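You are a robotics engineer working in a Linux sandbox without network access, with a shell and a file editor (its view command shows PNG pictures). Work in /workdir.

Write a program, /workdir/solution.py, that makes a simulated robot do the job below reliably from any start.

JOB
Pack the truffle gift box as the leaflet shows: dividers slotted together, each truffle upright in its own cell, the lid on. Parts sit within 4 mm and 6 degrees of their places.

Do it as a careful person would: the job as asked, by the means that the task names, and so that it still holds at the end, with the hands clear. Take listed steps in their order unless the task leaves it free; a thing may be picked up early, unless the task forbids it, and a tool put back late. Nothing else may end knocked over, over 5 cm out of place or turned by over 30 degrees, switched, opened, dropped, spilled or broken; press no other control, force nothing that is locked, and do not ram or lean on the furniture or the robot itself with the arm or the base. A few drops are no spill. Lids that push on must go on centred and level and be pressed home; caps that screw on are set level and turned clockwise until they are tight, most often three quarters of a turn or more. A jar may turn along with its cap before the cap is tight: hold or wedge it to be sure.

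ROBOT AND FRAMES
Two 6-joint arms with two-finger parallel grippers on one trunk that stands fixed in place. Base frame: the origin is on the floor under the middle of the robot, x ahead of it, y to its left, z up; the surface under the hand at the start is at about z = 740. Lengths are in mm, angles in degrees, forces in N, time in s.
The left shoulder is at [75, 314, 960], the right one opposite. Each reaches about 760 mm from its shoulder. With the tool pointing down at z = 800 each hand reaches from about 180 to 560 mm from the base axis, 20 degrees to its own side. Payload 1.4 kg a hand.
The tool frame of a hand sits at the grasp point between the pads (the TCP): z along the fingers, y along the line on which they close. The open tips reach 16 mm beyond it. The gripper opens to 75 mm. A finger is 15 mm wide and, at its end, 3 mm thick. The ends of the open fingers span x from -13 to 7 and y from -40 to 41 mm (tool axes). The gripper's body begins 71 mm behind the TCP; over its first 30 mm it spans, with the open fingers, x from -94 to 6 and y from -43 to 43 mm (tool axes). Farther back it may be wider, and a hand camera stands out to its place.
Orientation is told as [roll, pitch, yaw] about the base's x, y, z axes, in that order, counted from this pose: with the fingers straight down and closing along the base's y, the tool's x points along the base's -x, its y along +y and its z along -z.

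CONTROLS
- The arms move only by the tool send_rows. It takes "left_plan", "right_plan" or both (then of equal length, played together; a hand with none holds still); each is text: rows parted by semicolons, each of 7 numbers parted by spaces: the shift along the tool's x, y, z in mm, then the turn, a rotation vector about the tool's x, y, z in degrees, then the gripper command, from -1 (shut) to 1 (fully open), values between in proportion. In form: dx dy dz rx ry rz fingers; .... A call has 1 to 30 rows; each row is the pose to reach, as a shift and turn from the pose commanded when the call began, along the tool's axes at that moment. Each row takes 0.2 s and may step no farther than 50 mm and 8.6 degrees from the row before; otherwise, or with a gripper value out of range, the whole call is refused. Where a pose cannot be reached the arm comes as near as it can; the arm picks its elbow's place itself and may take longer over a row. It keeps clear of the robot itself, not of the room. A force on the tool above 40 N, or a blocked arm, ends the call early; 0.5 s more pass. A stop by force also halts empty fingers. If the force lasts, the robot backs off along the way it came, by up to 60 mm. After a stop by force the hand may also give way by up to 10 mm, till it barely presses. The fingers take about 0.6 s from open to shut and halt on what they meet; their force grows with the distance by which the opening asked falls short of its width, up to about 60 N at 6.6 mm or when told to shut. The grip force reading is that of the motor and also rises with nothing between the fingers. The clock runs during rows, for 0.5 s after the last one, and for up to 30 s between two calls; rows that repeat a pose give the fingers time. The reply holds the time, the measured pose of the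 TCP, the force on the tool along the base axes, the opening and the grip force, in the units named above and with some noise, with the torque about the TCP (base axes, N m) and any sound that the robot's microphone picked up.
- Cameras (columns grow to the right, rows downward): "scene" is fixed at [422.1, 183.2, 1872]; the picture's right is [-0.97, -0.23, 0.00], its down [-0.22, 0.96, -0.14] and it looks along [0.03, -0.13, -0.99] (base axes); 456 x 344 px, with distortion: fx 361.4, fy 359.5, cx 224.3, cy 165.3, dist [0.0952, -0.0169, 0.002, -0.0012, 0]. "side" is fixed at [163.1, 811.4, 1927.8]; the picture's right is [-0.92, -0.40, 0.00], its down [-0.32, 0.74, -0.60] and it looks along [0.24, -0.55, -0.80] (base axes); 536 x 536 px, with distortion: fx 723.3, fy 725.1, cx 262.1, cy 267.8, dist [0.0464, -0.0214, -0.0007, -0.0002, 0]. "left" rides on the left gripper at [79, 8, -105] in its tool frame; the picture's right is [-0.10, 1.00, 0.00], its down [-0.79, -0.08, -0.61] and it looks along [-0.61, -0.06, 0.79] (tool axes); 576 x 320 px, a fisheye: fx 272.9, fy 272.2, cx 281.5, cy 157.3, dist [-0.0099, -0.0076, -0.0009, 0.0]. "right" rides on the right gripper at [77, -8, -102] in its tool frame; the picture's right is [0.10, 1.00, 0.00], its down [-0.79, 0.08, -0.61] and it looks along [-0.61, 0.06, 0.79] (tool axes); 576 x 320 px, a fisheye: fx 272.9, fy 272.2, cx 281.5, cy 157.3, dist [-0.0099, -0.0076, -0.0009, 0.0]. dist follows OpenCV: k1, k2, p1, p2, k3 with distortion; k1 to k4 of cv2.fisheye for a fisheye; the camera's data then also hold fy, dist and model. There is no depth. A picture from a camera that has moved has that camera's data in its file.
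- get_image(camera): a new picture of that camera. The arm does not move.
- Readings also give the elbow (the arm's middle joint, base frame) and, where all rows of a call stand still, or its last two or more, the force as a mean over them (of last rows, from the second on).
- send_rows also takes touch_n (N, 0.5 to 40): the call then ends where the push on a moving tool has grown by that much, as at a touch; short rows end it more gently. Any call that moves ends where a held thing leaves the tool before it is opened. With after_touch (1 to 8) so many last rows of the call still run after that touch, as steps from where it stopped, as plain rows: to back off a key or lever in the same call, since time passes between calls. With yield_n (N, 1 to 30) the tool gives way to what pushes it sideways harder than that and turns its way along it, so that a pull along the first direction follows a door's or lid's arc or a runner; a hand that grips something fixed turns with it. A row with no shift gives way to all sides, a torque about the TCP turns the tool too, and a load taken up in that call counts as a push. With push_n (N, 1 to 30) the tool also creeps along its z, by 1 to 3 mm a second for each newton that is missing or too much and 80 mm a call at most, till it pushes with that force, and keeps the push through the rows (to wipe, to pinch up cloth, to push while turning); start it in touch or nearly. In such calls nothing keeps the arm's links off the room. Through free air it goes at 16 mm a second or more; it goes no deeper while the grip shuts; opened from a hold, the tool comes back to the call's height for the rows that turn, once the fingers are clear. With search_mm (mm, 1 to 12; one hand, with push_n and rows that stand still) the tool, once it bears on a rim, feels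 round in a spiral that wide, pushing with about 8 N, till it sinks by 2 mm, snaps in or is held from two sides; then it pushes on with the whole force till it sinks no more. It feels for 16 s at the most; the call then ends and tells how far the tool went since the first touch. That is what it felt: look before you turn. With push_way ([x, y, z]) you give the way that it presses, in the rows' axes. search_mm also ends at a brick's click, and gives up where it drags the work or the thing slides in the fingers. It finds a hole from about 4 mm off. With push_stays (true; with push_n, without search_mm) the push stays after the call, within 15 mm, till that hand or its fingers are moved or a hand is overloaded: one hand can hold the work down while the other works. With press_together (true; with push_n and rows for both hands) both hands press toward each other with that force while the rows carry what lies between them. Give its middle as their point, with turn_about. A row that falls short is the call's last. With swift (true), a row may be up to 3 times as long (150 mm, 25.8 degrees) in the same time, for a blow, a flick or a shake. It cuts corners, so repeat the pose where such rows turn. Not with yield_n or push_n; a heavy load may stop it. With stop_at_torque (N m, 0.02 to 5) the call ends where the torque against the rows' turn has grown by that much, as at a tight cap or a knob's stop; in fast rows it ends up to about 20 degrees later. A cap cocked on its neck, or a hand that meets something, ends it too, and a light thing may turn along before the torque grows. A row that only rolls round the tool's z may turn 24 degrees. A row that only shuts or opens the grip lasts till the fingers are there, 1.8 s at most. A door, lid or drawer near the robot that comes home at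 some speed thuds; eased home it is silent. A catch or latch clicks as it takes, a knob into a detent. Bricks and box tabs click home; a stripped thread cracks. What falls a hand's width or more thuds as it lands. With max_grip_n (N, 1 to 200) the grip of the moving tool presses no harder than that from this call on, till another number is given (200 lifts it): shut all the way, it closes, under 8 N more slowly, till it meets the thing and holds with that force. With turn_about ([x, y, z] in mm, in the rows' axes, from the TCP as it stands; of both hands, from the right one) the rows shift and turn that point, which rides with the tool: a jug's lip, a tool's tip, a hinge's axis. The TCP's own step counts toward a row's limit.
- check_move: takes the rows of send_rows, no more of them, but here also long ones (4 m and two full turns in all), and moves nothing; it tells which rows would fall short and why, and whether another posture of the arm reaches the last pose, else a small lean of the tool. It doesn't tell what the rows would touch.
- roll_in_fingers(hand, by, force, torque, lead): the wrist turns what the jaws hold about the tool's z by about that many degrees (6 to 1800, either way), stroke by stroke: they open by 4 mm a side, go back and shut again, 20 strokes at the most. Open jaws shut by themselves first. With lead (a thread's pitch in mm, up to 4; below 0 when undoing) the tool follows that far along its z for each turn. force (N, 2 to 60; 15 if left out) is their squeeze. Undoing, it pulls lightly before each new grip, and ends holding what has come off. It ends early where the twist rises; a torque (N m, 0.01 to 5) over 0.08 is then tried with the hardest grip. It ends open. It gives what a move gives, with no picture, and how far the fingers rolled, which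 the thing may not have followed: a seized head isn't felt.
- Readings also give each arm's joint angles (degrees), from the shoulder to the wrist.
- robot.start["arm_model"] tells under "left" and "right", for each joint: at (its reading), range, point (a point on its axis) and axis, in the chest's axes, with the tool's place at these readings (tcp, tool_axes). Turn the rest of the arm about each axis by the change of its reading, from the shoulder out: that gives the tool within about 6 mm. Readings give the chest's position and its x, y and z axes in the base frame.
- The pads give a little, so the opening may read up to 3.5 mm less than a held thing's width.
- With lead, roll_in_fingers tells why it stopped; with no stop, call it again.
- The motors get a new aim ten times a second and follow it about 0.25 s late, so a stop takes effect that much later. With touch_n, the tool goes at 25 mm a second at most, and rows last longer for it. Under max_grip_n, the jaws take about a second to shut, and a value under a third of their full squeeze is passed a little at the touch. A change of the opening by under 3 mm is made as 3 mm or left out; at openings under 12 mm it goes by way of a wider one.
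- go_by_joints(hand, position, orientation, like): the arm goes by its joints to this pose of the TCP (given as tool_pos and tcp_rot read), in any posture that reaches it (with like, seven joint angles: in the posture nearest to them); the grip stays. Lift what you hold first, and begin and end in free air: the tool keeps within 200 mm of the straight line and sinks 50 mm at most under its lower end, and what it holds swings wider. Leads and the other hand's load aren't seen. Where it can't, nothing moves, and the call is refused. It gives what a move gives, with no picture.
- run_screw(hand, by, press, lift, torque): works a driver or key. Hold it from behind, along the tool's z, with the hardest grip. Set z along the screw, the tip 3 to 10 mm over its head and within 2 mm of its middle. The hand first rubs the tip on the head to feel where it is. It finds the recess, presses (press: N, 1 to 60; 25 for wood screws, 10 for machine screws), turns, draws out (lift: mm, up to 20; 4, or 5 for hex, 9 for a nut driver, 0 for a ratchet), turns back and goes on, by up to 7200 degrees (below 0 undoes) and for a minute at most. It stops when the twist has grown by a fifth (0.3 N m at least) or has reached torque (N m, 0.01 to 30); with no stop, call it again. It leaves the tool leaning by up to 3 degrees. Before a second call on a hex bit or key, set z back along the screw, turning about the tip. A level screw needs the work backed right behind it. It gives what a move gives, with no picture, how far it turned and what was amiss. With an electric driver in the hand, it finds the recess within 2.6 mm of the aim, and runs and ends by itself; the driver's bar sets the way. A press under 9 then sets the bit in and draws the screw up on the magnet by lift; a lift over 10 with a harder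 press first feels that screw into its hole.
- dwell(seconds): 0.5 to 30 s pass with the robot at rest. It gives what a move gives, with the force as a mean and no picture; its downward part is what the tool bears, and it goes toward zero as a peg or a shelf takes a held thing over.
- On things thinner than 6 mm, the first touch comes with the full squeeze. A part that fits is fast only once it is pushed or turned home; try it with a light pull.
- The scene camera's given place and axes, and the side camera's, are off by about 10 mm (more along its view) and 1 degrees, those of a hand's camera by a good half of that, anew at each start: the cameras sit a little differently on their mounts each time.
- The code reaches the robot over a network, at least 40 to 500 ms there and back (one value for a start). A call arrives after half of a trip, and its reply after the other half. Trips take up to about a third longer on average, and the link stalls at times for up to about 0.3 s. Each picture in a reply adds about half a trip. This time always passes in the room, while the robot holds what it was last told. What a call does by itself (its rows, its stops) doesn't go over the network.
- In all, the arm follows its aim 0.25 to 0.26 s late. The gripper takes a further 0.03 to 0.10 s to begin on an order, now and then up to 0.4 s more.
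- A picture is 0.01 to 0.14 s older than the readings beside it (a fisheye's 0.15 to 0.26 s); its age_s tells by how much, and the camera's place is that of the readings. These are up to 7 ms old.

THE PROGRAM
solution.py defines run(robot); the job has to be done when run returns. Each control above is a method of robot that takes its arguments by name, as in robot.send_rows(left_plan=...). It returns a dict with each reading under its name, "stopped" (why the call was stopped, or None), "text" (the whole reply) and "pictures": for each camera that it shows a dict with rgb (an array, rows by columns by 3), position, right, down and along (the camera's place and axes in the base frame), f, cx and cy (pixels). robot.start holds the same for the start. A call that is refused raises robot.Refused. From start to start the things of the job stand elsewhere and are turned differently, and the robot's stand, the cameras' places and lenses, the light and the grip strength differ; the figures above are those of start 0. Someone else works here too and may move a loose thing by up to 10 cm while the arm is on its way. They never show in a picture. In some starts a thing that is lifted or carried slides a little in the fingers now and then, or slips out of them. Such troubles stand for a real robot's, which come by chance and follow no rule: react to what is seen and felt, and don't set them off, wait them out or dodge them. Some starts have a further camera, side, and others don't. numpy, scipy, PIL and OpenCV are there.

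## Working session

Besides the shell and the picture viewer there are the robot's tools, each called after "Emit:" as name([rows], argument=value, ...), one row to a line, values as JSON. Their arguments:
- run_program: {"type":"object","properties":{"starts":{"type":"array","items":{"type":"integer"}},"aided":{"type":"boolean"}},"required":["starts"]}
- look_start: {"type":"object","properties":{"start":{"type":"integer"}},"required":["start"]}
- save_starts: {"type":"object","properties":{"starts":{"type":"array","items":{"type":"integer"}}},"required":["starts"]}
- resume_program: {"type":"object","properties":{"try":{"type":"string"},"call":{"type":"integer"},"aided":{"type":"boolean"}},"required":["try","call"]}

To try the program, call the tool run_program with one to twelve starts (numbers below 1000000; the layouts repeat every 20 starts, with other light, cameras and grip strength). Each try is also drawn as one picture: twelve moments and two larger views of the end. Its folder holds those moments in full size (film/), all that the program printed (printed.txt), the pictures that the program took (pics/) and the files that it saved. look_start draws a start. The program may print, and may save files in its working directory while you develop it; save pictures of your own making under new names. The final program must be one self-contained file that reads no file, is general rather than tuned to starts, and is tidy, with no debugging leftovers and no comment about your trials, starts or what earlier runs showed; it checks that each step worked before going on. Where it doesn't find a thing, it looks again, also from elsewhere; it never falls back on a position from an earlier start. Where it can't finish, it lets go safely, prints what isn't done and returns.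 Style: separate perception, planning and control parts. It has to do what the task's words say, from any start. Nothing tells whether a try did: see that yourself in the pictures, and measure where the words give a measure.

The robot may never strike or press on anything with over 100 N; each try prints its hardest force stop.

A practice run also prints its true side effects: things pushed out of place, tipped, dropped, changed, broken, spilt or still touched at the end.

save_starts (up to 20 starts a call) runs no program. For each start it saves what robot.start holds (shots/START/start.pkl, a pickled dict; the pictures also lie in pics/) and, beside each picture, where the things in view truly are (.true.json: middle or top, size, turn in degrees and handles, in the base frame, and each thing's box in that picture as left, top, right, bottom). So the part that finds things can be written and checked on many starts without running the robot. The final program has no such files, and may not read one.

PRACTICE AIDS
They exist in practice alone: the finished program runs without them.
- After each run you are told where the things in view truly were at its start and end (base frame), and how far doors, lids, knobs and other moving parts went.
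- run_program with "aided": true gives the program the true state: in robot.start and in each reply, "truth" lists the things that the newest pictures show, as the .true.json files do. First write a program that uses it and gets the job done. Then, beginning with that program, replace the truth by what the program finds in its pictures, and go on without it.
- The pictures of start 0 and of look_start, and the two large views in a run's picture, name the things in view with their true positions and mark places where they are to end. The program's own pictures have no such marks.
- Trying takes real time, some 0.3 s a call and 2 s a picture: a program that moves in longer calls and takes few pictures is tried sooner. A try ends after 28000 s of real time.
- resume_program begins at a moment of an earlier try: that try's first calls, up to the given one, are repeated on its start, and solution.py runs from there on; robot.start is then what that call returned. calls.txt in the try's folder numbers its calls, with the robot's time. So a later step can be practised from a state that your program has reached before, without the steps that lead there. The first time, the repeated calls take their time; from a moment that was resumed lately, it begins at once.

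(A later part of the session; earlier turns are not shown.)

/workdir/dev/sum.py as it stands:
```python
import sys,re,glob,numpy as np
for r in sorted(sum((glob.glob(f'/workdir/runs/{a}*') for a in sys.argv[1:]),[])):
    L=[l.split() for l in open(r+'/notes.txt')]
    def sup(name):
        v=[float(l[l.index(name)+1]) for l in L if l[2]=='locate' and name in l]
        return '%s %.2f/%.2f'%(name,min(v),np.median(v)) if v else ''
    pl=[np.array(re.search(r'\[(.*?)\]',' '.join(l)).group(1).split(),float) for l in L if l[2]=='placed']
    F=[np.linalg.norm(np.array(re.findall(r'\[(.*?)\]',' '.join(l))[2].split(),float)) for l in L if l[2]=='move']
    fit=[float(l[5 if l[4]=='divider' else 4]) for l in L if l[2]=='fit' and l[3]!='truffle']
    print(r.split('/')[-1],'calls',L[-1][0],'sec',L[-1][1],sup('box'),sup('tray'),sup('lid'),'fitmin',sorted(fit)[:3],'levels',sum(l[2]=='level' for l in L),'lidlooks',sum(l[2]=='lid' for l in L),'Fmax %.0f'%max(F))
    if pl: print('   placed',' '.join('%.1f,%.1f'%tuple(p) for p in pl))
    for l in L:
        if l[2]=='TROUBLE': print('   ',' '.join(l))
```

Emit:
run_program(starts=[0,1,2,3], aided=true)

```text
start 0: the program ran to its end; ended at 699 s after 453 calls; force stops 0; side effects: none; picture: runs/024_start0/film.png
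truly, at the start (base frame, mm): gift box middle [569.0, -40.0, 759.0], turned -92.0 degrees; long divider middle [658.0, 350.0, 759.0], turned -90.0 degrees; long divider middle [698.0, 350.0, 759.0], turned -90.0 degrees; short divider middle [448.0, -275.0, 759.0], turned -90.0 degrees; short divider middle [483.0, -275.0, 759.0], turned -90.0 degrees; short divider middle [518.0, -275.0, 759.0], turned -90.0 degrees; carob truffle middle [468.0, 437.0, 763.0], turned -90.0 degrees; carob truffle middle [468.0, 379.0, 763.0], turned -90.0 degrees; carob truffle middle [468.0, 321.0, 763.0], turned -90.0 degrees; carob truffle middle [468.0, 263.0, 763.0], turned -90.0 degrees; coconut truffle middle [528.0, 437.0, 763.0], turned -90.0 degrees; coconut truffle middle [528.0, 379.0, 763.0], turned -90.0 degrees; coconut truffle middle [528.0, 321.0, 763.0], turned -90.0 degrees; coconut truffle middle [528.0, 263.0, 763.0], turned -90.0 degrees; raspberry truffle middle [588.0, 437.0, 763.0], turned -90.0 degrees; raspberry truffle middle [588.0, 379.0, 763.0], turned -90.0 degrees
truly, at the end (base frame, mm): gift box middle [410.0, 20.0, 759.0], turned -87.0 degrees; long divider middle [432.0, 20.0, 756.0], turned -87.0 degrees; long divider middle [389.0, 19.0, 756.0], turned -87.0 degrees; short divider middle [410.0, 19.0, 756.0], turned -179.0 degrees; short divider middle [412.0, -22.0, 756.0], turned -177.0 degrees; short divider middle [409.0, 62.0, 756.0], turned -179.0 degrees; carob truffle middle [366.0, 83.0, 760.0], turned -113.0 degrees; carob truffle middle [373.0, -45.0, 760.0], turned -102.0 degrees; carob truffle middle [449.0, 85.0, 760.0], turned -91.0 degrees; carob truffle middle [454.0, -42.0, 760.0], turned -80.0 degrees; coconut truffle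 middle [369.0, 38.0, 760.0], turned -107.0 degrees; coconut truffle middle [452.0, 2.0, 760.0], turned -101.0 degrees; coconut truffle middle [408.0, 82.0, 760.0], turned 179.0 degrees; coconut truffle middle [414.0, -44.0, 760.0], turned -171.0 degrees; raspberry truffle middle [369.0, -2.0, 760.0], turned -104.0 degrees; raspberry truffle middle [453.0, 44.0, 760.0], turned -99.0 degrees

start 1: the program ran to its end; ended at 731 s after 493 calls; force stops 0; side effects: none; picture: runs/024_start1/film.png
truly, at the start (base frame, mm): gift box middle [564.0, -2.0, 759.0], turned -119.0 degrees; long divider middle [658.0, 350.0, 759.0], turned -90.0 degrees; long divider middle [698.0, 350.0, 759.0], turned -90.0 degrees; short divider middle [448.0, -275.0, 759.0], turned -90.0 degrees; short divider middle [483.0, -275.0, 759.0], turned -90.0 degrees; short divider middle [518.0, -275.0, 759.0], turned -90.0 degrees; carob truffle middle [468.0, 437.0, 763.0], turned -90.0 degrees; carob truffle middle [468.0, 379.0, 763.0], turned -90.0 degrees; carob truffle middle [468.0, 321.0, 763.0], turned -90.0 degrees; carob truffle middle [468.0, 263.0, 763.0], turned -90.0 degrees; coconut truffle middle [528.0, 437.0, 763.0], turned -90.0 degrees; coconut truffle middle [528.0, 379.0, 763.0], turned -90.0 degrees; coconut truffle middle [528.0, 321.0, 763.0], turned -90.0 degrees; coconut truffle middle [528.0, 263.0, 763.0], turned -90.0 degrees; raspberry truffle middle [588.0, 437.0, 763.0], turned -90.0 degrees; raspberry truffle middle [588.0, 379.0, 763.0], turned -90.0 degrees
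truly, at the end (base frame, mm): gift box middle [404.0, 12.0, 759.0], turned -89.0 degrees; long divider middle [383.0, 11.0, 756.0], turned -89.0 degrees; long divider middle [425.0, 13.0, 756.0], turned -89.0 degrees; short divider middle [404.0, 12.0, 756.0], turned -178.0 degrees; short divider middle [403.0, 55.0, 756.0], turned -176.0 degrees; short divider middle [405.0, -30.0, 756.0], turned -178.0 degrees; carob truffle middle [449.0, -49.0, 760.0], turned -120.0 degrees; carob truffle middle [445.0, 77.0, 760.0], turned -110.0 degrees; carob truffle middle [365.0, -52.0, 760.0], turned -98.0 degrees; carob truffle middle [361.0, 76.0, 760.0], turned -87.0 degrees; coconut truffle middle [448.0, -6.0, 760.0], turned -115.0 degrees; coconut truffle middle [362.0, 35.0, 760.0], turned -107.0 degrees; coconut truffle middle [406.0, -50.0, 760.0], turned 172.0 degrees; coconut truffle middle [402.0, 75.0, 760.0], turned -177.0 degrees; raspberry truffle middle [444.0, 36.0, 760.0], turned -110.0 degrees; raspberry truffle middle [365.0, -7.0, 760.0], turned -103.0 degrees
Trouble (push the left tray back): the left arm doesn't get there
Trouble (push the left tray back): the left arm doesn't get there

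start 2: the program ran to its end; ended at 671 s after 458 calls; force stops 0; side effects: none; picture: runs/024_start2/film.png
truly, at the start (base frame, mm): gift box middle [565.0, 20.0, 759.0], turned -83.0 degrees; long divider middle [658.0, 350.0, 759.0], turned -90.0 degrees; long divider middle [698.0, 350.0, 759.0], turned -90.0 degrees; short divider middle [448.0, -275.0, 759.0], turned -90.0 degrees; short divider middle [483.0, -275.0, 759.0], turned -90.0 degrees; short divider middle [518.0, -275.0, 759.0], turned -90.0 degrees; carob truffle middle [468.0, 437.0, 763.0], turned -90.0 degrees; carob truffle middle [468.0, 379.0, 763.0], turned -90.0 degrees; carob truffle middle [468.0, 321.0, 763.0], turned -90.0 degrees; carob truffle middle [468.0, 263.0, 763.0], turned -90.0 degrees; coconut truffle middle [528.0, 437.0, 763.0], turned -90.0 degrees; coconut truffle middle [528.0, 379.0, 763.0], turned -90.0 degrees; coconut truffle middle [528.0, 321.0, 763.0], turned -90.0 degrees; coconut truffle middle [528.0, 263.0, 763.0], turned -90.0 degrees; raspberry truffle middle [588.0, 437.0, 763.0], turned -90.0 degrees; raspberry truffle middle [588.0, 379.0, 763.0], turned -90.0 degrees
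truly, at the end (base frame, mm): gift box middle [408.0, 21.0, 759.0], turned -90.0 degrees; long divider middle [429.0, 21.0, 756.0], turned -90.0 degrees; long divider middle [387.0, 21.0, 756.0], turned -90.0 degrees; short divider middle [408.0, 21.0, 756.0], turned 179.0 degrees; short divider middle [408.0, -21.0, 756.0], turned -179.0 degrees; short divider middle [408.0, 63.0, 756.0], turned -179.0 degrees; carob truffle middle [367.0, 85.0, 760.0], turned -117.0 degrees; carob truffle middle [366.0, -42.0, 760.0], turned -107.0 degrees; carob truffle middle [449.0, 84.0, 760.0], turned -96.0 degrees; carob truffle middle [448.0, -42.0, 760.0], turned -85.0 degrees; coconut truffle middle [366.0, 42.0, 760.0], turned -113.0 degrees; coconut truffle middle [449.0, 0.0, 760.0], turned -105.0 degrees; coconut truffle middle [407.0, 82.0, 760.0], turned 174.0 degrees; coconut truffle middle [408.0, -41.0, 760.0], turned -176.0 degrees; raspberry truffle middle [365.0, 1.0, 760.0], turned -109.0 degrees; raspberry truffle middle [449.0, 44.0, 760.0], turned -103.0 degrees
Trouble (put the lid on): the right arm was stopped: stopped in row 6 (right hand): the held thing left the tool; the commanded pose is now the measured one
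Trouble (put the lid on): the lid isn't in the fingers

start 3: the program ran to its end; ended at 665 s after 460 calls; force stops 0; side effects: none; picture: runs/024_start3/film.png
truly, at the start (base frame, mm): gift box middle [548.0, 41.0, 759.0], turned -105.0 degrees; long divider middle [658.0, 350.0, 759.0], turned -90.0 degrees; long divider middle [698.0, 350.0, 759.0], turned -90.0 degrees; short divider middle [448.0, -275.0, 759.0], turned -90.0 degrees; short divider middle [483.0, -275.0, 759.0], turned -90.0 degrees; short divider middle [518.0, -275.0, 759.0], turned -90.0 degrees; carob truffle middle [468.0, 437.0, 763.0], turned -90.0 degrees; carob truffle middle [468.0, 379.0, 763.0], turned -90.0 degrees; carob truffle middle [468.0, 321.0, 763.0], turned -90.0 degrees; carob truffle middle [468.0, 263.0, 763.0], turned -90.0 degrees; coconut truffle middle [528.0, 437.0, 763.0], turned -90.0 degrees; coconut truffle middle [528.0, 379.0, 763.0], turned -90.0 degrees; coconut truffle middle [528.0, 321.0, 763.0], turned -90.0 degrees; coconut truffle middle [528.0, 263.0, 763.0], turned -90.0 degrees; raspberry truffle middle [588.0, 437.0, 763.0], turned -90.0 degrees; raspberry truffle middle [588.0, 379.0, 763.0], turned -90.0 degrees
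truly, at the end (base frame, mm): gift box middle [411.0, 12.0, 759.0], turned -88.0 degrees; long divider middle [390.0, 10.0, 756.0], turned -88.0 degrees; long divider middle [432.0, 13.0, 756.0], turned -88.0 degrees; short divider middle [411.0, 12.0, 756.0], turned -177.0 degrees; short divider middle [409.0, 54.0, 756.0], turned -176.0 degrees; short divider middle [412.0, -31.0, 756.0], turned -177.0 degrees; carob truffle middle [456.0, -49.0, 760.0], turned -115.0 degrees; carob truffle middle [451.0, 76.0, 760.0], turned -104.0 degrees; carob truffle middle [371.0, -53.0, 760.0], turned -92.0 degrees; carob truffle middle [368.0, 74.0, 760.0], turned -81.0 degrees; coconut truffle middle [452.0, -8.0, 760.0], turned -110.0 degrees; coconut truffle middle [370.0, 32.0, 760.0], turned -102.0 degrees; coconut truffle middle [414.0, -50.0, 760.0], turned 178.0 degrees; coconut truffle middle [410.0, 75.0, 760.0], turned -171.0 degrees; raspberry truffle middle [452.0, 37.0, 760.0], turned -107.0 degrees; raspberry truffle middle [371.0, -10.0, 760.0], turned -100.0 degrees
```

```bash
cd /workdir; ls; ls src dev; wc -l src/*; ls runs | tail -20; python dev/sum.py 024
```

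```text
dev
old
pics
runs
shots
solution.py
src
start0
dev:
base.py
cam.py
crop.py
dbg.py
e1.py
e2.py
e3.py
e4.py
e5.py
e6.py
e7.py
e8.py
e9.py
ed.py
fing.py
fing2.py
g1.py
g10.py
g2.py
g3.py
g4.py
g5.py
g6.py
g7.py
g8.py
g9.py
kin0.py
lib.py
mk.sh
mont.py
old3.py
plot.py
shapes0.py
sum.py
t1.py
t10.py
t11.py
t12.py
t13.py
t14.py
t15.py
t16.py
t17.py
t18.py
t19.py
t2.py
t20.py
t21.py
t3.py
t4.py
t5.py
t6.py
t7.py
t8.py
t9.py
truth.py

src:
10_geom.py
20_kin.py
25_shapes.py
30_view.py
35_fit.py
40_find.py
45_eye.py
50_survey.py
55_plan.py
60_arm.py
70_skills.py
80_job.py
  110 src/10_geom.py
   38 src/20_kin.py
  247 src/25_shapes.py
  172 src/30_view.py
  112 src/35_fit.py
   49 src/40_find.py
  178 src/45_eye.py
   92 src/50_survey.py
  109 src/55_plan.py
  150 src/60_arm.py
  329 src/70_skills.py
  146 src/80_job.py
 1732 total
012_start8
013_start13
013_start8
014_start13
015_start13
016_start13
017_start13
017_start8
018_start13
018_start8
019_start8
020_start8
021_start8
022_start13
022_start8
023_start13
024_start0
024_start1
024_start2
024_start3
024_start0 calls 453 sec 974 box 0.63/0.85 tray 0.80/0.96 lid 0.91/0.94 fitmin [0.6, 0.69, 0.71] levels 5 lidlooks 7 Fmax 24
   placed -1.1,-0.2 -1.1,0.5 1.1,-1.0 0.4,1.9 0.2,1.4 0.6,0.2 -1.3,1.8 1.0,-0.6 -1.1,1.2 0.3,-0.2 1.0,0.8 -0.5,1.2
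024_start1 calls 493 sec 1056 box 0.71/0.86 tray 0.84/0.93 lid 0.91/0.92 fitmin [0.19, 0.5, 0.63] levels 5 lidlooks 7 Fmax 21
   placed -0.6,1.0 0.5,-1.1 -0.7,0.7 0.4,-0.3 0.2,-0.5 -1.0,0.3 0.2,2.0 1.5,1.2 0.2,0.8 -2.9,-0.1 -0.7,0.7 1.8,2.1 -1.4,1.3
    432 927 TROUBLE push the left tray back the left arm doesn't get there
    439 946 TROUBLE push the left tray back the left arm doesn't get there
024_start2 calls 458 sec 983 box 0.74/0.87 tray 0.79/0.97 lid 0.90/0.91 fitmin [0.61, 0.67, 0.73] levels 5 lidlooks 6 Fmax 18
   placed -1.2,-0.1 -1.5,0.8 0.1,0.2 0.9,1.4 -1.1,0.1 0.6,-0.7 -0.7,-0.1 0.1,0.1 -1.7,-0.7 0.7,0.1 -0.9,2.3 -0.8,0.7
    414 897 TROUBLE put the lid on the right arm was stopped: stopped in row 6 (right hand): the held thing left the tool; the commanded pose is now the measured one
    416 901 TROUBLE put the lid on the lid isn't in the fingers
024_start3 calls 460 sec 982 box 0.69/0.87 tray 0.72/0.94 lid 0.92/0.92 fitmin [0.67, 0.68, 0.78] levels 5 lidlooks 13 Fmax 19
   placed 1.0,0.6 -1.1,-0.7 -0.7,-0.7 0.0,0.0 -0.5,0.9 -1.8,0.1 0.9,0.2 -2.0,-0.1 -0.5,1.4 -2.1,-0.1 0.6,1.0 -0.1,2.4
```

```bash
cd /workdir; cat src/10_geom.py src/20_kin.py src/25_shapes.py
```

```text
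import copy
from functools import cached_property

import cv2
import numpy as np
from scipy.optimize import least_squares
from scipy.spatial.transform import Rotation


# ======================================================================
# Geometry: poses are 4 x 4 matrices, lengths mm, angles degrees
# ======================================================================

FINGERS_DOWN = np.diag([-1.0, 1.0, -1.0])
JOINT_AXES = np.eye(3)[[2, 1, 1, 1, 0, 2]]


def rot(vector):
    vector = np.radians(vector)
    return Rotation.from_rotvec(vector.reshape(-1, 3)).as_matrix().reshape(vector.shape + (3,))


def rot_vector(R):
    return np.degrees(Rotation.from_matrix(R).as_rotvec())


def pose(position=(0, 0, 0), R=np.eye(3)):
    T = np.zeros(np.broadcast_shapes(np.shape(position)[:-1], np.shape(R)[:-2]) + (4, 4))
    T[..., :3, :3] = R
    T[..., :3, 3] = position
    T[..., 3, 3] = 1
    return T


def shift(x=0.0, y=0.0, z=0.0):
    return pose((x, y, z))


def turn(x=0.0, y=0.0, z=0.0):
    return pose(R=rot([x, y, z]))


def twist(x):
    """The pose (or poses) for a shift and a rotation vector, six numbers in all."""
    return pose(x[..., :3], rot(x[..., 3:6]))


def planar(x):
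    """The level pose (or poses) for two shifts and a turn."""
    return twist(x[..., :3] @ np.eye(6)[[0, 1, 5]])


def untwist(T):
    return np.concatenate([T[:3, 3], rot_vector(T[:3, :3])])


def inverse(T):
    back = np.swapaxes(T[..., :3, :3], -1, -2)
    return pose(-(back @ T[..., :3, 3:])[..., 0], back)


def apply(T, points):
    points = np.asarray(points, float)
    return rotate(T, points) + (T[..., None, :3, 3] if points.ndim > 1 else T[..., :3, 3])


def difference(a, b):
    """The shift and the rotation vector that lead from pose b to pose a, along their parent's axes."""
    return np.concatenate([a[:3, 3] - b[:3, 3], rot_vector(a[:3, :3] @ b[:3, :3].T)])


def displaced(T, change):
    return pose(T[:3, 3] + change[..., :3], rot(change[..., 3:]) @ T[:3, :3])


def rotate(T, vectors):
    return vectors @ np.swapaxes(T[..., :3, :3], -1, -2)


def unit(v):
    return v / np.maximum(np.linalg.norm(v, axis=-1, keepdims=True), 1e-9)


def wrap(angle, period=360.0):
    return (angle + period / 2) % period - period / 2


def heading(T):
    """The direction of the pose's x axis on the table."""
    return np.degrees(np.arctan2(T[1, 0], T[0, 0]))


def tilt(T):
    """The angle between the pose's z axis and the vertical."""
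    return np.degrees(np.arccos(np.clip(T[2, 2], -1, 1)))


def flat_pose(x, y, z, yaw):
    return pose((x, y, z), rot([0, 0, yaw]))


def tool_pose(position, yaw=0.0, pitch=0.0, roll=0.0):
    """A tool pose whose camera looks along yaw.

    Pitch leans the fingertips away from the camera, roll to its left.
    """
    R = rot([0, 0, yaw]) @ rot([0, -pitch, 0]) @ rot([roll, 0, 0])
    return pose(position, R @ FINGERS_DOWN)




class Kinematics:
    """The arm's chain: swing, shoulder, elbow, wrist pitch, wrist roll, tool spin."""

    UPPER, FORE, WRIST = 264.0, 252.24, 74.0
    TOOL = pose((-44.0, 0.0, -166.3), FINGERS_DOWN)
    LOW = np.array([-140.0, -80.0, 12.0, -250.0, -85.0, -115.0])
    HIGH = np.array([140.0, 115.0, 158.0, -80.0, 85.0, 115.0])

    def __init__(self, side):
        self.root = np.array([60.0, 300.0 * side, 960.0])

    def frames(self, q):
        """The pose of each link at its joint, then that of the tool."""
        offsets = (self.root, (20, 0, 0), (0, 0, self.UPPER), (0, 0, self.FORE), (0, 0, -self.WRIST), (0, 0, 0))
        frames, T = [], np.eye(4)
        for k, (offset, axis) in enumerate(zip(offsets, JOINT_AXES)):
            T = T @ pose(offset, rot(q[..., k, None] * axis))
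            frames.append(T)
        return frames + [T @ self.TOOL]

    def forward(self, q):
        return self.frames(q)[-1]

    def solve(self, T):
        """The joint angles for a tool pose, and how many mm the arm has to spare."""
        wrist = T @ inverse(self.TOOL)
        x, y, z = wrist[:3, 3] - self.root
        swing = np.degrees(np.arctan2(y, x))
        pitch, roll, spin = Rotation.from_matrix(rot([0, 0, -swing]) @ wrist[:3, :3]).as_euler("YXZ", degrees=True)
        out = np.hypot(x, y) - 20 + self.WRIST * np.sin(np.radians(pitch))
        up = z + self.WRIST * np.cos(np.radians(pitch))
        span = np.hypot(out, up)
        bend = np.arccos(np.clip((span ** 2 - self.UPPER ** 2 - self.FORE ** 2) / (2 * self.UPPER * self.FORE), -1, 1))
        shoulder = np.arctan2(out, up) - np.arctan2(self.FORE * np.sin(bend), self.UPPER + self.FORE * np.cos(bend))
        shoulder, bend = np.degrees([shoulder, bend])
        return np.array([swing, shoulder, bend, pitch - shoulder - bend, roll, spin]), self.UPPER + self.FORE - span


# ======================================================================
# The things of the job, each in its own frame: origin under its middle, x along it
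# ======================================================================

TABLE_Z = 740.0
TRAY_SIZE = np.array([154.8, 124.6, 8.0])       # half length, half width, height
BOX_SIZE = np.array([88.5, 67.5, 39.0])
BOX_WALL = 5.0
RIB_TOP = 27.0
CELL = 42.0
LID_SIZE = np.array([93.4, 72.7, 13.5])
LID_SKIRT = 9.0
KNOB_RADIUS, KNOB_FOOT, KNOB_TOP = 11.8, 22.0, 36.0
CARD_HEIGHT, CARD_THICKNESS = 22.0, 2.0
GOLD_BLOOM = 0.6                               # how much thicker a card looks in pictures
TRUFFLE_RADIUS, TRUFFLE_MIDDLE = 14.8, 15.2
CUP_FOOT, CUP_RIM, CUP_HEIGHT = 11.0, 14.5, 13.0
FINGERTIP = 16.0


class Edges:
    """Sample points on edges, with each edge's direction and the way to its brighter side, if known."""

    def __init__(self, points=(), tangents=(), brighter=(0, 0, 0)):
        self.points = np.reshape(np.asarray(points, float), (-1, 3))
        self.tangents = np.reshape(np.asarray(tangents, float), (-1, 3))
        self.brighter = np.zeros_like(self.points) + brighter

    @staticmethod
    def line(corners, spacing=3.0, brighter=(0, 0, 0)):
        edges = Edges()
        corners = np.asarray(corners, float)
        for a, b in zip(corners[:-1], corners[1:]):
            count = max(1, int(round(np.linalg.norm(b - a) / spacing)))
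            shares = (np.arange(count)[:, None] + 0.5) / count
            edges += Edges(a + shares * (b - a), np.tile(unit(b - a), (count, 1)), brighter)
        return edges

    @staticmethod
    def rectangle(x, y, z, inside=0, spacing=3.0):
        """A level rectangle; inside is 1 where it is brighter within, -1 where darker."""
        edges = Edges.line([(-x, -y, z), (x, -y, z), (x, y, z), (-x, y, z), (-x, -y, z)], spacing)
        return Edges(edges.points, edges.tangents, inside * np.cross([0, 0, 1], edges.tangents))

    def __add__(self, other):
        return Edges(np.vstack([self.points, other.points]), np.vstack([self.tangents, other.tangents]),
                     np.vstack([self.brighter, other.brighter]))

    def __getitem__(self, chosen):
        return Edges(self.points[chosen], self.tangents[chosen], self.brighter[chosen])

    def __len__(self):
        return len(self.points)

    def moved(self, T):
        return Edges(apply(T, self.points), rotate(T, self.tangents), rotate(T, self.brighter))

    def facing(self, eye):
        """The same edges, directed so that their normals in a picture point to the brighter side."""
        side = (np.cross(self.points - eye, self.tangents) * self.brighter).sum(1)
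        return Edges(self.points, np.where(side[:, None] < 0, -self.tangents, self.tangents), self.brighter)

    @property
    def signed(self):
        return self.brighter.any(1)


class Shape:
    """A thing's edges, and the blocks that make up its body."""

    def __init__(self, edges, blocks):
        self.edges, self.blocks = edges, blocks

    def outline(self, eye):
        return self.edges

    def hides(self, points, eye):
        hidden = np.zeros(len(points), bool)
        ray = np.where(np.abs(points - eye) < 1e-9, 1e-9, points - eye)
        for low, high in self.blocks:
            a, b = (np.add(low, 0.15) - eye) / ray, (np.add(high, -0.15) - eye) / ray
            enters, leaves = np.minimum(a, b).max(1), np.maximum(a, b).min(1)
            hidden |= (enters < leaves) & (enters < 1) & (leaves > 0)
        return hidden


def block(x, y, foot, top):
    return (-x, -y, foot), (x, y, top)


def uprights(x, y, foot, top, spacing=3.0):
    return sum((Edges.line([(s * x, t * y, foot), (s * x, t * y, top)], spacing) for s in (1, -1) for t in (1, -1)), Edges())


class Tray(Shape):
    def __init__(self):
        x, y, z = TRAY_SIZE
        super().__init__(Edges.rectangle(x, y, z - 0.6, 1, 6), [])

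    def outline(self, eye):
        outward = np.cross(self.edges.tangents, [0, 0, 1])
        near = ((eye - self.edges.points) * outward).sum(1) > 0
        return self.edges[~near] + self.edges[near].moved(shift(z=1.5 - TRAY_SIZE[2]))


class Box(Shape):
    def __init__(self):
        x, y, z = BOX_SIZE
        u, v = x - BOX_WALL, y - BOX_WALL
        edges = (Edges.rectangle(x, y, z) + Edges.rectangle(u, v, z, -1) + Edges.rectangle(u, v, BOX_WALL, 0, 5)
                 + Edges.rectangle(x, y, 0, 1, 4) + uprights(x, y, 0, z) + uprights(u, v, BOX_WALL, z))
        for end in (u - 3, 3 - u):
            for middle in (CELL / 2, -CELL / 2):
                for side in (1, -1):
                    edges += Edges.line([(end, middle + 1.6 * side, h) for h in (BOX_WALL + 2, RIB_TOP - 3)], 3, (0, side, 0))
        super().__init__(edges, [((-x, -y, 0), (x, -v, z)), ((-x, v, 0), (x, y, z)), ((-x, -y, 0), (-u, y, z)),
                                 ((u, -y, 0), (x, y, z)), block(x, y, 0, BOX_WALL)])


class Divider(Shape):
    def __init__(self, length, slots, slots_up):
        self.half = length / 2
        y, top = CARD_THICKNESS / 2, CARD_HEIGHT
        whole = [(-self.half, self.half)]
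        self.stretches = stops = np.sort([*whole[0]] + [slot + side for slot in slots for side in (-2.5, 2.5)]).reshape(-1, 2)
        self.tops = sum((Edges.line([(a, 0, top), (b, 0, top)]) for a, b in (stops if slots_up else whole)), Edges())
        self.feet = sum((Edges.line([(a, 0, 0), (b, 0, 0)]) for a, b in (whole if slots_up else stops)), Edges())
        super().__init__(Edges(), [block(self.half, y, 0, top)])

    def outline(self, eye):
        edges = Edges()
        for side in np.array([0.5, -0.5]) * (CARD_THICKNESS + GOLD_BLOOM):
            shows = eye[1] / side > 1
            line = self.feet if shows else self.tops
            edges += Edges(line.points + (0, side, 0), line.tangents, (0, -side, 0))
            for end in (self.half, -self.half):
                if shows != (eye[0] / end > 1) and abs(eye[1]) > 0.15 * eye[2]:
                    edges += Edges.line([(end, side, 1), (end, side, CARD_HEIGHT - 1)], 2.5, (-end, 0, 0))
        for end in (self.half, -self.half) if abs(eye[1]) < 0.2 * eye[2] else ():
            z = 0 if eye[0] / end > 1 else CARD_HEIGHT
            edges += Edges.line([(end, -0.3, z), (end, 0.3, z)], 0.12, (-end, 0, 0))
        return edges


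class Seated(Shape):
    """A divider in the box, where its bright top shows best."""

    def __init__(self, divider):
        y = (CARD_THICKNESS + GOLD_BLOOM) / 2
        lines = [Edges.line([(a, side * y, CARD_HEIGHT), (b, side * y, CARD_HEIGHT)], 3, (0, -side, 0))
                 for a, b in divider.stretches for side in (1, -1)]
        super().__init__(sum(lines, Edges()), divider.blocks)


class Lid(Shape):
    def __init__(self):
        x, y, z = LID_SIZE
        frame, bar = 15.4, 10.0
        pane = (x - frame - bar) / 2
        edges = Edges.rectangle(x, y, z, 1) + Edges.rectangle(x, y, 0, 0, 5) + uprights(x, y, 0, z)
        for side in (1, -1):
            edges += Edges.rectangle(pane, y - frame, z).moved(shift(side * (bar + pane)))
        super().__init__(edges, [block(x, y, 0, z), block(9, 9, z, KNOB_TOP - 1)])

    def outline(self, eye):
        across = unit(np.cross(eye, [0, 0, 1])) * KNOB_RADIUS
        return sum((Edges.line([side * across + (0, 0, z) for z in (KNOB_FOOT, KNOB_TOP - 3)], 2) for side in (1, -1)), self.edges)


class Truffle(Shape):
    CENTRE = np.array([0, 0, TRUFFLE_MIDDLE])

    def __init__(self):
        super().__init__(Edges(), [])

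    @staticmethod
    def rims(centres, eye, count):
        """Points and tangents round the outlines of balls, lowest point first."""
        ray = centres[..., None, :] - eye
        share = TRUFFLE_RADIUS / np.linalg.norm(ray, axis=-1, keepdims=True)
        across = unit(np.cross(ray, [0.01, 0.02, 1]))
        down = np.cross(unit(ray), across)
        angles = np.linspace(0, 2 * np.pi, count, endpoint=False)[:, None]
        outward = np.cos(angles) * down + np.sin(angles) * across
        points = centres[..., None, :] - ray * share ** 2 + outward * TRUFFLE_RADIUS * np.sqrt(1 - share ** 2)
        return points, np.cross(unit(ray), outward)

    def outline(self, eye):
        ball = Edges(*self.rims(self.CENTRE, eye, 44))
        edges = ball[ball.points[:, 2] > TRUFFLE_MIDDLE - 1]
        flare = (CUP_RIM - CUP_FOOT) / CUP_HEIGHT
        steepness = (CUP_FOOT + flare * eye[2]) / max(np.hypot(*eye[:2]), 1e-6)
        if steepness > 0.8:
            return edges
        angles = np.arctan2(eye[1], eye[0]) + np.linspace(-1, 1, 11) * np.arccos(steepness)
        outward = np.stack([np.cos(angles), np.sin(angles), 0 * angles], 1)
        along = np.cross([0, 0, 1], outward)
        foot, rim = CUP_FOOT * outward, CUP_RIM * outward + (0, 0, CUP_HEIGHT)
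        edges += Edges(foot, along, outward) + Edges(rim, along, (0, 0, 1))[1:-1]
        return sum((Edges.line([foot[k], rim[k]], 2.5, outward[k]) for k in (0, -1)), edges)

    def hides(self, points, eye):
        ray = points - eye
        along = np.clip(((self.CENTRE - eye) * ray).sum(1) / (ray * ray).sum(1), 0, 1)
        return np.linalg.norm(eye + along[:, None] * ray - self.CENTRE, axis=1) < TRUFFLE_RADIUS - 0.2


TRAY, BOX, LID, TRUFFLE = Tray(), Box(), Lid(), Truffle()
LONG_DIVIDER = Divider(166.0, (-CELL, 0.0, CELL), slots_up=True)
SHORT_DIVIDER = Divider(122.0, (-CELL / 2, CELL / 2), slots_up=False)
LONG_SEATED, SHORT_SEATED = Seated(LONG_DIVIDER), Seated(SHORT_DIVIDER)


def visible_edges(parts, eye, others=()):
    """The edges of the parts, (shape, pose) each, that neither they nor the others hide from the eye.

    Edges that point at the eye don't show, nor does gold card against gold card.
    """
    edges = sum((shape.outline(apply(inverse(T), eye)).moved(T) for shape, T in parts), Edges())
    edges = edges[np.abs((unit(edges.points - eye) * edges.tangents).sum(1)) < 0.95]
    for shape, T in list(parts) + list(others):
        back = inverse(T)
        edges = edges[~shape.hides(apply(back, edges.points), apply(back, eye))]
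        if isinstance(shape, Divider) and isinstance(parts[0][0], Divider):
            backdrop = eye + 2 * (edges.points - 2 * unit(edges.brighter) - eye)
            edges = edges[~shape.hides(apply(back, backdrop), apply(back, eye))]
    return edges.facing(eye)


def finger_edges(opening):
    """The fingers' outline as their camera sees it, in the tool frame."""
    lines = [[(6, 2.3, 16), (6, 0.7, 16)], [(6, 3.2, 14.5), (6.3, 7.2, -9.7)], [(6.4, 8, -12.6), (6.7, 17.7, -37)]]
    if opening > 30:
        lines.append([(-10, 0.15, 12.5), (-43, 1.75, -26.8)])
    return sum((Edges.line([(x, side * (y + opening / 2), z) for x, y, z in line], 1.6)
                for line in lines for side in (1, -1)), Edges())


def hand_hulls(opening):
    """Convex pieces that cover the gripper, in the tool frame."""
    knuckle = [(6.4, 0, -11), (6.4, 7.5, -11), (-30, 1, -11), (-30, 7.5, -11)]
    pieces = [knuckle + [(6, 0, 16), (6, 3, 16), (-7, 0, 16), (-7, 3, 16)],
              knuckle + [(7, 0, -70), (7, 27, -58), (7, 27, -72), (-80, 3, -70), (-80, 25, -72), (-54, 2, -40)]]
    hulls = [[(x, side * (y + opening / 2), z) for x, y, z in piece] for piece in pieces for side in (1, -1)]
    return hulls + [[(x, y, z) for x in (8, -40, -94) for y in (-46, -15, 15, 46) for z in (-66, -100)]]
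```

```bash
cd /workdir; cat src/30_view.py src/35_fit.py src/40_find.py
```

```text
# ======================================================================
# Perception
# ======================================================================

DULL = 100.0


def warmth(colours):
    """Near 0 for grey things, about 0.2 for wood, more for gold card."""
    return (colours[..., 0] - colours[..., 2]) / (colours.sum(-1) + 30)


def yellowness(colours):
    """Below 0 for pink, near 0 for grey, about 0.12 for wood and 0.25 for gold card."""
    return (colours[..., 1] - colours[..., 2]) / (colours.sum(-1) + 30)


def goldness(colours):
    """About 0.1 more for gold card than for wood or grey, even where it glares."""
    return colours @ (-1, 2, -1) / (colours.sum(-1) + 80)


class View:
    """One picture with its lens; points are given in the camera's frame."""

    BINS = 24

    def __init__(self, picture):
        self.rgb = np.asarray(picture["rgb"])
        self.height, self.width = self.rgb.shape[:2]
        self.focal = np.array([picture["f"], picture.get("fy", picture["f"])])
        self.centre = np.array([picture["cx"], picture["cy"]])
        self.dist = np.concatenate([np.asarray(picture.get("dist", []), float), np.zeros(5)])
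        self.fisheye = picture.get("model") == "fisheye"
        axes = np.array([picture["right"], picture["down"], picture["along"]]).T
        self.pose = pose(picture["position"], Rotation.from_matrix(axes).as_matrix())
        self.image = cv2.GaussianBlur(self.rgb.astype(np.float32), (0, 0), 0.6)
        self.free = np.zeros(self.rgb.shape[:2], np.uint8)
        self.free[3:-3, 3:-3] = 1
        if self.fisheye:
            rows, columns = np.mgrid[:self.height, :self.width]
            self.free[np.hypot(columns - self.centre[0], rows - self.centre[1]) > 1.02 * self.focal[0]] = 0
        self._responses = {}

    def _shaded(self, levels):
        view = copy.copy(self)
        view.image, view._responses = np.repeat(levels[..., None], 3, 2).astype(np.float32), {}
        return view

    @cached_property
    def tinted(self):
        """The same view with grey things bright, and wood and glare dark, whatever the light."""
        glare = np.maximum(self.image[..., 0] - 205, 0)
        return self._shaded(np.clip(170 - 450 * warmth(self.image) - 1.5 * glare, 20, 230))

    @cached_property
    def golden(self):
        """The same view with gold card bright and all else dark."""
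        gold = goldness(cv2.GaussianBlur(self.image, (0, 0), 0.5))
        return self._shaded(np.clip(DULL + 1200 * (gold - np.median(gold[self.free > 0])), DULL, 230))

    def suited_to(self, shape):
        return self.tinted if shape is TRAY else self.golden if isinstance(shape, Divider) else self

    def _distort(self, x, y):
        k = self.dist
        r2 = x * x + y * y
        if self.fisheye:
            gain = 1 + r2 * (k[0] + r2 * (k[1] + r2 * (k[2] + r2 * k[3])))
            return x * gain, y * gain
        r2 = np.minimum(r2, 1.5)
        gain = 1 + r2 * (k[0] + r2 * (k[1] + r2 * k[4]))
        return (x * gain + 2 * k[2] * x * y + k[3] * (r2 + 2 * x * x),
                y * gain + k[2] * (r2 + 2 * y * y) + 2 * k[3] * x * y)

    def pixels(self, points):
        x, y, z = points[..., 0], points[..., 1], points[..., 2]
        if self.fisheye:
            r = np.maximum(np.hypot(x, y), 1e-6)
            scale = np.minimum(np.arctan2(r, z), 1.6) / r
        else:
            scale = 1 / np.maximum(z, 1.0)
        return np.stack(self._distort(x * scale, y * scale), -1) * self.focal + self.centre

    def rays(self, pixels):
        goal = (np.asarray(pixels, float) - self.centre) / self.focal
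        p = goal.copy()
        for _ in range(8):
            p += goal - np.stack(self._distort(p[..., 0], p[..., 1]), -1)
        if not self.fisheye:
            return unit(np.concatenate([p, np.ones_like(p[..., :1])], -1))
        angle = np.linalg.norm(p, axis=-1, keepdims=True)
        return np.concatenate([unit(p) * np.sin(angle), np.cos(angle)], -1)

    def outline(self, points, tangents):
        """The pixels of edge points and the edges' normals in the picture."""
        at = self.pixels(points)
        along = unit(self.pixels(points + 0.5 * tangents) - at)
        return at, np.stack([-along[..., 1], along[..., 0]], -1)

    def _indices(self, at):
        return (np.clip(np.rint(at[..., 1]).astype(int), 0, self.height - 1),
                np.clip(np.rint(at[..., 0]).astype(int), 0, self.width - 1))

    def shows(self, at):
        return self.free[self._indices(at)] > 0

    def hide(self, corners, margin):
        """Leaves the convex hull of these points out of all later searches."""
        hull = cv2.convexHull(np.rint(self.pixels(corners)).astype(np.int32))
        cv2.fillConvexPoly(self.free, hull, 0)
        cv2.polylines(self.free, [hull], True, 0, 2 * margin + 1)
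        self._responses = {}

    def colours(self, at):
        flat = np.asarray(at, np.float32).reshape(-1, at.shape[-2], 2)
        found = cv2.remap(self.image, flat, None, cv2.INTER_LINEAR, borderMode=cv2.BORDER_REPLICATE)
        return found.reshape(at.shape[:-1] + (3,))

    def sample(self, points):
        """The colours at points of the frame that the view is posed in, and whether they show."""
        at = self.pixels(apply(inverse(self.pose), points))
        return self.colours(at), self.shows(at)

    def edge_response(self, at, normals, signed, blur):
        """How clearly an edge with this normal passes within some pixels of each place, 0 to 1."""
        if blur not in self._responses:
            self._responses[blur] = self._response_maps(blur)
        maps, rows, columns = self._responses[blur], *self._indices(at)
        if blur > 3:
            rows, columns = rows // 2, columns // 2
        bins = np.rint(np.arctan2(normals[..., 1], normals[..., 0]) * self.BINS / (2 * np.pi)).astype(int)
        reverse = maps[(bins + self.BINS // 2) % self.BINS, rows, columns]
        return np.maximum(maps[bins % self.BINS, rows, columns], np.where(signed, 0.3, 1.0) * reverse)

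    def _response_maps(self, blur):
        if 0 not in self._responses:
            smooth = cv2.GaussianBlur(self.image, (0, 0), 0.7)
            level = cv2.GaussianBlur(smooth.mean(2), (0, 0), 2)[..., None] + 25
            gx = cv2.Sobel(smooth, -1, 1, 0, scale=1 / 8) / level
            gy = cv2.Sobel(smooth, -1, 0, 1, scale=1 / 8) / level
            xx, xy, yy = (gx * gx).sum(2), (gx * gy).sum(2), (gy * gy).sum(2)
            strength = (xx + yy) / (xx + yy + 0.045 ** 2) * self.free
            direction = 0.5 * np.arctan2(2 * xy, xx - yy)
            direction += np.pi * (gx.sum(2) * np.cos(direction) + gy.sum(2) * np.sin(direction) < 0)
            angles = np.arange(self.BINS, dtype=np.float32) * np.float32(2 * np.pi / self.BINS)
            self._responses[0] = strength * np.exp(16 * (np.cos(direction - angles[:, None, None]) - 1))
        maps = self._responses[0]
        if blur > 3:
            maps = np.maximum.reduce([maps[:, i:i + self.height - 1:2, j:j + self.width - 1:2] for i in (0, 1) for j in (0, 1)])
            maps, blur = np.pad(maps, ((0, 0), (0, 1), (0, 1))), blur // 2
        disc = cv2.getStructuringElement(cv2.MORPH_ELLIPSE, (2 * (blur // 2) + 1,) * 2)
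        return np.array([cv2.GaussianBlur(cv2.dilate(m, disc), (0, 0), 0.6 * blur) for m in maps])

    def edges_near(self, at, normals, signed, reach, count=4):
        """The offsets along the normals and the strengths of the clearest edges within reach."""
        steps = np.arange(-reach - 1.5, reach + 1.6, 0.5)
        line = at[:, None] + steps[:, None] * normals[:, None]
        along = np.stack([normals[:, 1], -normals[:, 0]], -1)[:, None]
        profile = sum(self.colours(line + d * along) for d in (-1.5, -0.5, 0.5, 1.5)) / 4
        rise = profile[:, 4:] + profile[:, 3:-1] - profile[:, 1:-3] - profile[:, :-4]
        slope = np.linalg.norm(rise, axis=2) / (3 * (profile.mean((1, 2))[:, None] + 25))
        before, here, after = slope[:, :-2], slope[:, 1:-1], slope[:, 2:]
        peak = (here > before) & (here >= after) & self.shows(line[:, 3:-3])
        peak &= ~signed[:, None] | (rise[:, 1:-1] @ (0.45, 0.45, 0.1) > 0)
        offsets = steps[3:-3] + 0.25 * (after - before) / np.maximum(2 * here - before - after, 1e-9)
        strength = np.where(peak, here, 0.0)
        best = np.argsort(-strength, 1)[:, :count]
        strength = np.take_along_axis(strength, best, 1)
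        return np.where(strength > 0, np.take_along_axis(offsets, best, 1), 0.0), strength


class Fit:
    """Fits parameters so that modelled edges fall on the edges in pictures.

    A sight is (view, edges, placer): placer(x) gives the edges' pose in the
    view's camera frame. spread holds the prior standard deviations of x round zero;
    slack is how many pixels the model itself may be off.
    """

    def __init__(self, sights, spread, x=None, slack=1.0):
        self.sights = [sight for sight in sights if len(sight[1])]
        self.spread, self.slack = np.asarray(spread, float), slack
        self.x = np.zeros(len(self.spread)) if x is None else x
        self.covariance = np.diag(self.spread ** 2)
        self.shown = self.matched = [np.zeros(0, bool) for _ in self.sights]

    def _outlines(self, x, stride=1):
        outlines = []
        for view, edges, placer in self.sights:
            T = placer(x)
            outlines.append(view.outline(apply(T, edges.points[::stride]), rotate(T, edges.tangents[::stride])))
        return outlines

    def _jacobian(self, at, normals):
        nudged = self.x + 0.01 * np.eye(len(self.x))
        pixels = np.concatenate([view.pixels(apply(placer(nudged), edges.points))
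                                 for view, edges, placer in self.sights], 1)
        return ((pixels - at) * normals).sum(2).T / 0.01

    def _scores(self, xs, blur, stride):
        responses = [view.edge_response(at, normals, edges.signed[::stride], blur)
                     for (view, edges, _), (at, normals) in zip(self.sights, self._outlines(xs, stride))]
        return np.concatenate(responses, -1).mean(-1) - 0.002 * ((xs / self.spread) ** 2).sum(-1)

    def search(self, draws=2000, blurs=(12, 8, 4, 2), finalists=6):
        """Finds the parameters from afar: random draws that narrow in, then a fit of the best."""
        if not self.sights:
            return self
        random = np.random.default_rng(0)
        stride = max(1, sum(len(edges) for _, edges, _ in self.sights) // 130)
        xs = random.normal(size=(draws, len(self.x))) * self.spread * 1.2
        xs[0] = self.x
        at, normals = (np.vstack(part) for part in zip(*self._outlines(self.x)))
        jacobian = self._jacobian(at, normals)
        stiffness = jacobian.T @ jacobian / len(at)
        for blur in blurs:
            best = self._distinct(xs, self._scores(xs, blur, stride), stiffness, blur / 3, 40)
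            steps = np.linalg.inv(stiffness * 9 / blur ** 2 + np.diag(6 / self.spread ** 2))
            xs = np.repeat(best, 30, 0)
            xs = np.vstack([best, xs + random.normal(size=xs.shape) @ np.linalg.cholesky(steps).T])
        results = []
        for x in [self.x, *self._distinct(xs, self._scores(xs, blurs[-1], stride), stiffness, 2.5, finalists)]:
            self.x = x
            self.refine((5, 3, 2))
            results.append((self.weights.sum() - 0.5 * ((self.x / self.spread) ** 2).sum(), self.x))
        self.x = max(results, key=lambda result: result[0])[1]
        return self.refine((2, 2))

    @staticmethod
    def _distinct(xs, scores, stiffness, gap, count):
        """The best of xs that lie at least gap pixels from each other."""
        xs, chosen = xs[np.argsort(-scores)], []
        while len(xs) and len(chosen) < count:
            chosen.append(xs[0])
            away = xs - xs[0]
            xs = xs[((away @ stiffness) * away).sum(1) > gap ** 2]
        return np.array(chosen)

    def refine(self, reaches=(6, 4, 2.5, 2)):
        for reach in reaches if self.sights else ():
            self._step(max(reach, 2 * self.slack))
        return self

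    def _step(self, reach):
        outlines = self._outlines(self.x)
        self.shown = [view.shows(at) for (view, _, _), (at, _) in zip(self.sights, outlines)]
        found = [view.edges_near(at, normals, edges.signed, reach)
                 for (view, edges, _), (at, normals) in zip(self.sights, outlines)]
        at, normals = (np.vstack(part) for part in zip(*outlines))
        offsets, strengths = (np.vstack(part) for part in zip(*found))
        clear = strengths ** 2 / (strengths ** 2 + 0.04 ** 2) * np.concatenate(self.shown)[:, None]
        jacobian = self._jacobian(at, normals)
        prior = np.diag(self.spread ** -2.0)
        step = np.zeros(len(self.x))
        rows = np.arange(len(at))
        for width in np.geomspace(0.6 * reach, max(0.25 * reach, 0.8 * self.slack), 5):
            misses = offsets - (jacobian @ step)[:, None]
            weights = clear / (1 + (misses / width) ** 2) ** 2
            chosen = weights.argmax(1)
            weight = weights[rows, chosen] / max(width, 1.0) ** 2
            information = jacobian.T @ (jacobian * weight[:, None]) + prior
            step = np.linalg.solve(information, jacobian.T @ (weight * offsets[rows, chosen]) - prior @ self.x)
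        self.x = self.x + step
        self.covariance = np.linalg.inv(information)
        self.weights = weights[rows, chosen]
        good = (np.abs(offsets[rows, chosen] - jacobian @ step) < self.slack) & (clear[rows, chosen] > 0.2)
        self.matched = np.split(good, np.cumsum([len(s) for s in self.shown])[:-1])

    @property
    def support(self):
        """The share of the visible model edges that the pictures confirm."""
        return sum(m.sum() for m in self.matched) / max(10, sum(s.sum() for s in self.shown))

    @property
    def quality(self):
        """How clear and close the matched edges are, over all modelled ones, 0 to 1."""
        return self.weights.mean() if self.sights else 0.0

    @property
    def deviation(self):
        return np.sqrt(np.diag(self.covariance))


def sweep(view, shape, z, xs, ys, yaws, count):
    """The level poses on a grid where the shape's outline agrees best with the picture."""
    back = inverse(view.pose)
    edges = visible_edges([(shape, np.eye(4))], np.array([0.3, 0.2, view.pose[2, 3] - z]))
    edges = edges[::max(1, len(edges) // 70)]
    places = np.stack(np.meshgrid(xs, ys, [z]), -1).reshape(-1, 3)
    scores = []
    for yaw in yaws:
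        T = back @ pose(places, rot([0, 0, yaw]))
        at, normals = view.outline(apply(T, edges.points), rotate(T, edges.tangents))
        scores.append(view.edge_response(at, normals, edges.signed, 4).mean(-1))
    scores, found = np.array(scores), []
    for _ in range(count):
        i, k = np.unravel_index(scores.argmax(), scores.shape)
        found.append(flat_pose(*places[k], yaws[i]))
        near = np.linalg.norm(places - places[k], axis=1) < 25
        scores[np.ix_(np.abs(wrap(yaws - yaws[i], 180)) < 20, near)] = -1
    return found


def find_from_afar(view, shape, z):
    """Likely poses of a large thing in a fixed camera's picture, as (quality, pose), the best first."""
    view = view.suited_to(shape)
    back, found = inverse(view.pose), []
    for guess in sweep(view, shape, z, np.arange(280, 760, 12.0), np.arange(-540, 541, 12.0), np.arange(-90, 90, 7.5), 16):
        edges = visible_edges([(shape, np.eye(4))], apply(inverse(guess), view.pose[:3, 3]))
        fit = Fit([(view, edges, lambda x: back @ guess @ planar(x) @ pose(x[..., 3:] * (0, 0, 1)))], (8, 8, 5, 10))
        fit.refine((4, 3, 2, 1.5))
        found.append((fit.quality, guess @ planar(fit.x)))
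    return sorted(found, key=lambda item: -item[0])


def apart(a, b):
    return np.linalg.norm(a[:2, 3] - b[:2, 3])


def overview(view):
    """The poses of the box, the lid and the left and right tray; None for what doesn't show."""
    def best(candidates, least, allowed):
        return next((T for quality, T in candidates if quality > least and allowed(T)), None)

    trays = find_from_afar(view, TRAY, TABLE_Z)
    lid = best(find_from_afar(view, LID, TABLE_Z + TRAY_SIZE[2]), 0.55, lambda T: True)
    found = {"left": best(trays, 0.55, lambda T: T[1, 3] > 100), "right": best(trays, 0.55, lambda T: T[1, 3] < -100), "lid": lid}
    found["box"] = best(find_from_afar(view, BOX, TABLE_Z), 0.22,
                        lambda T: all(other is None or apart(T, other) > 130 for other in found.values()))
    return found
```

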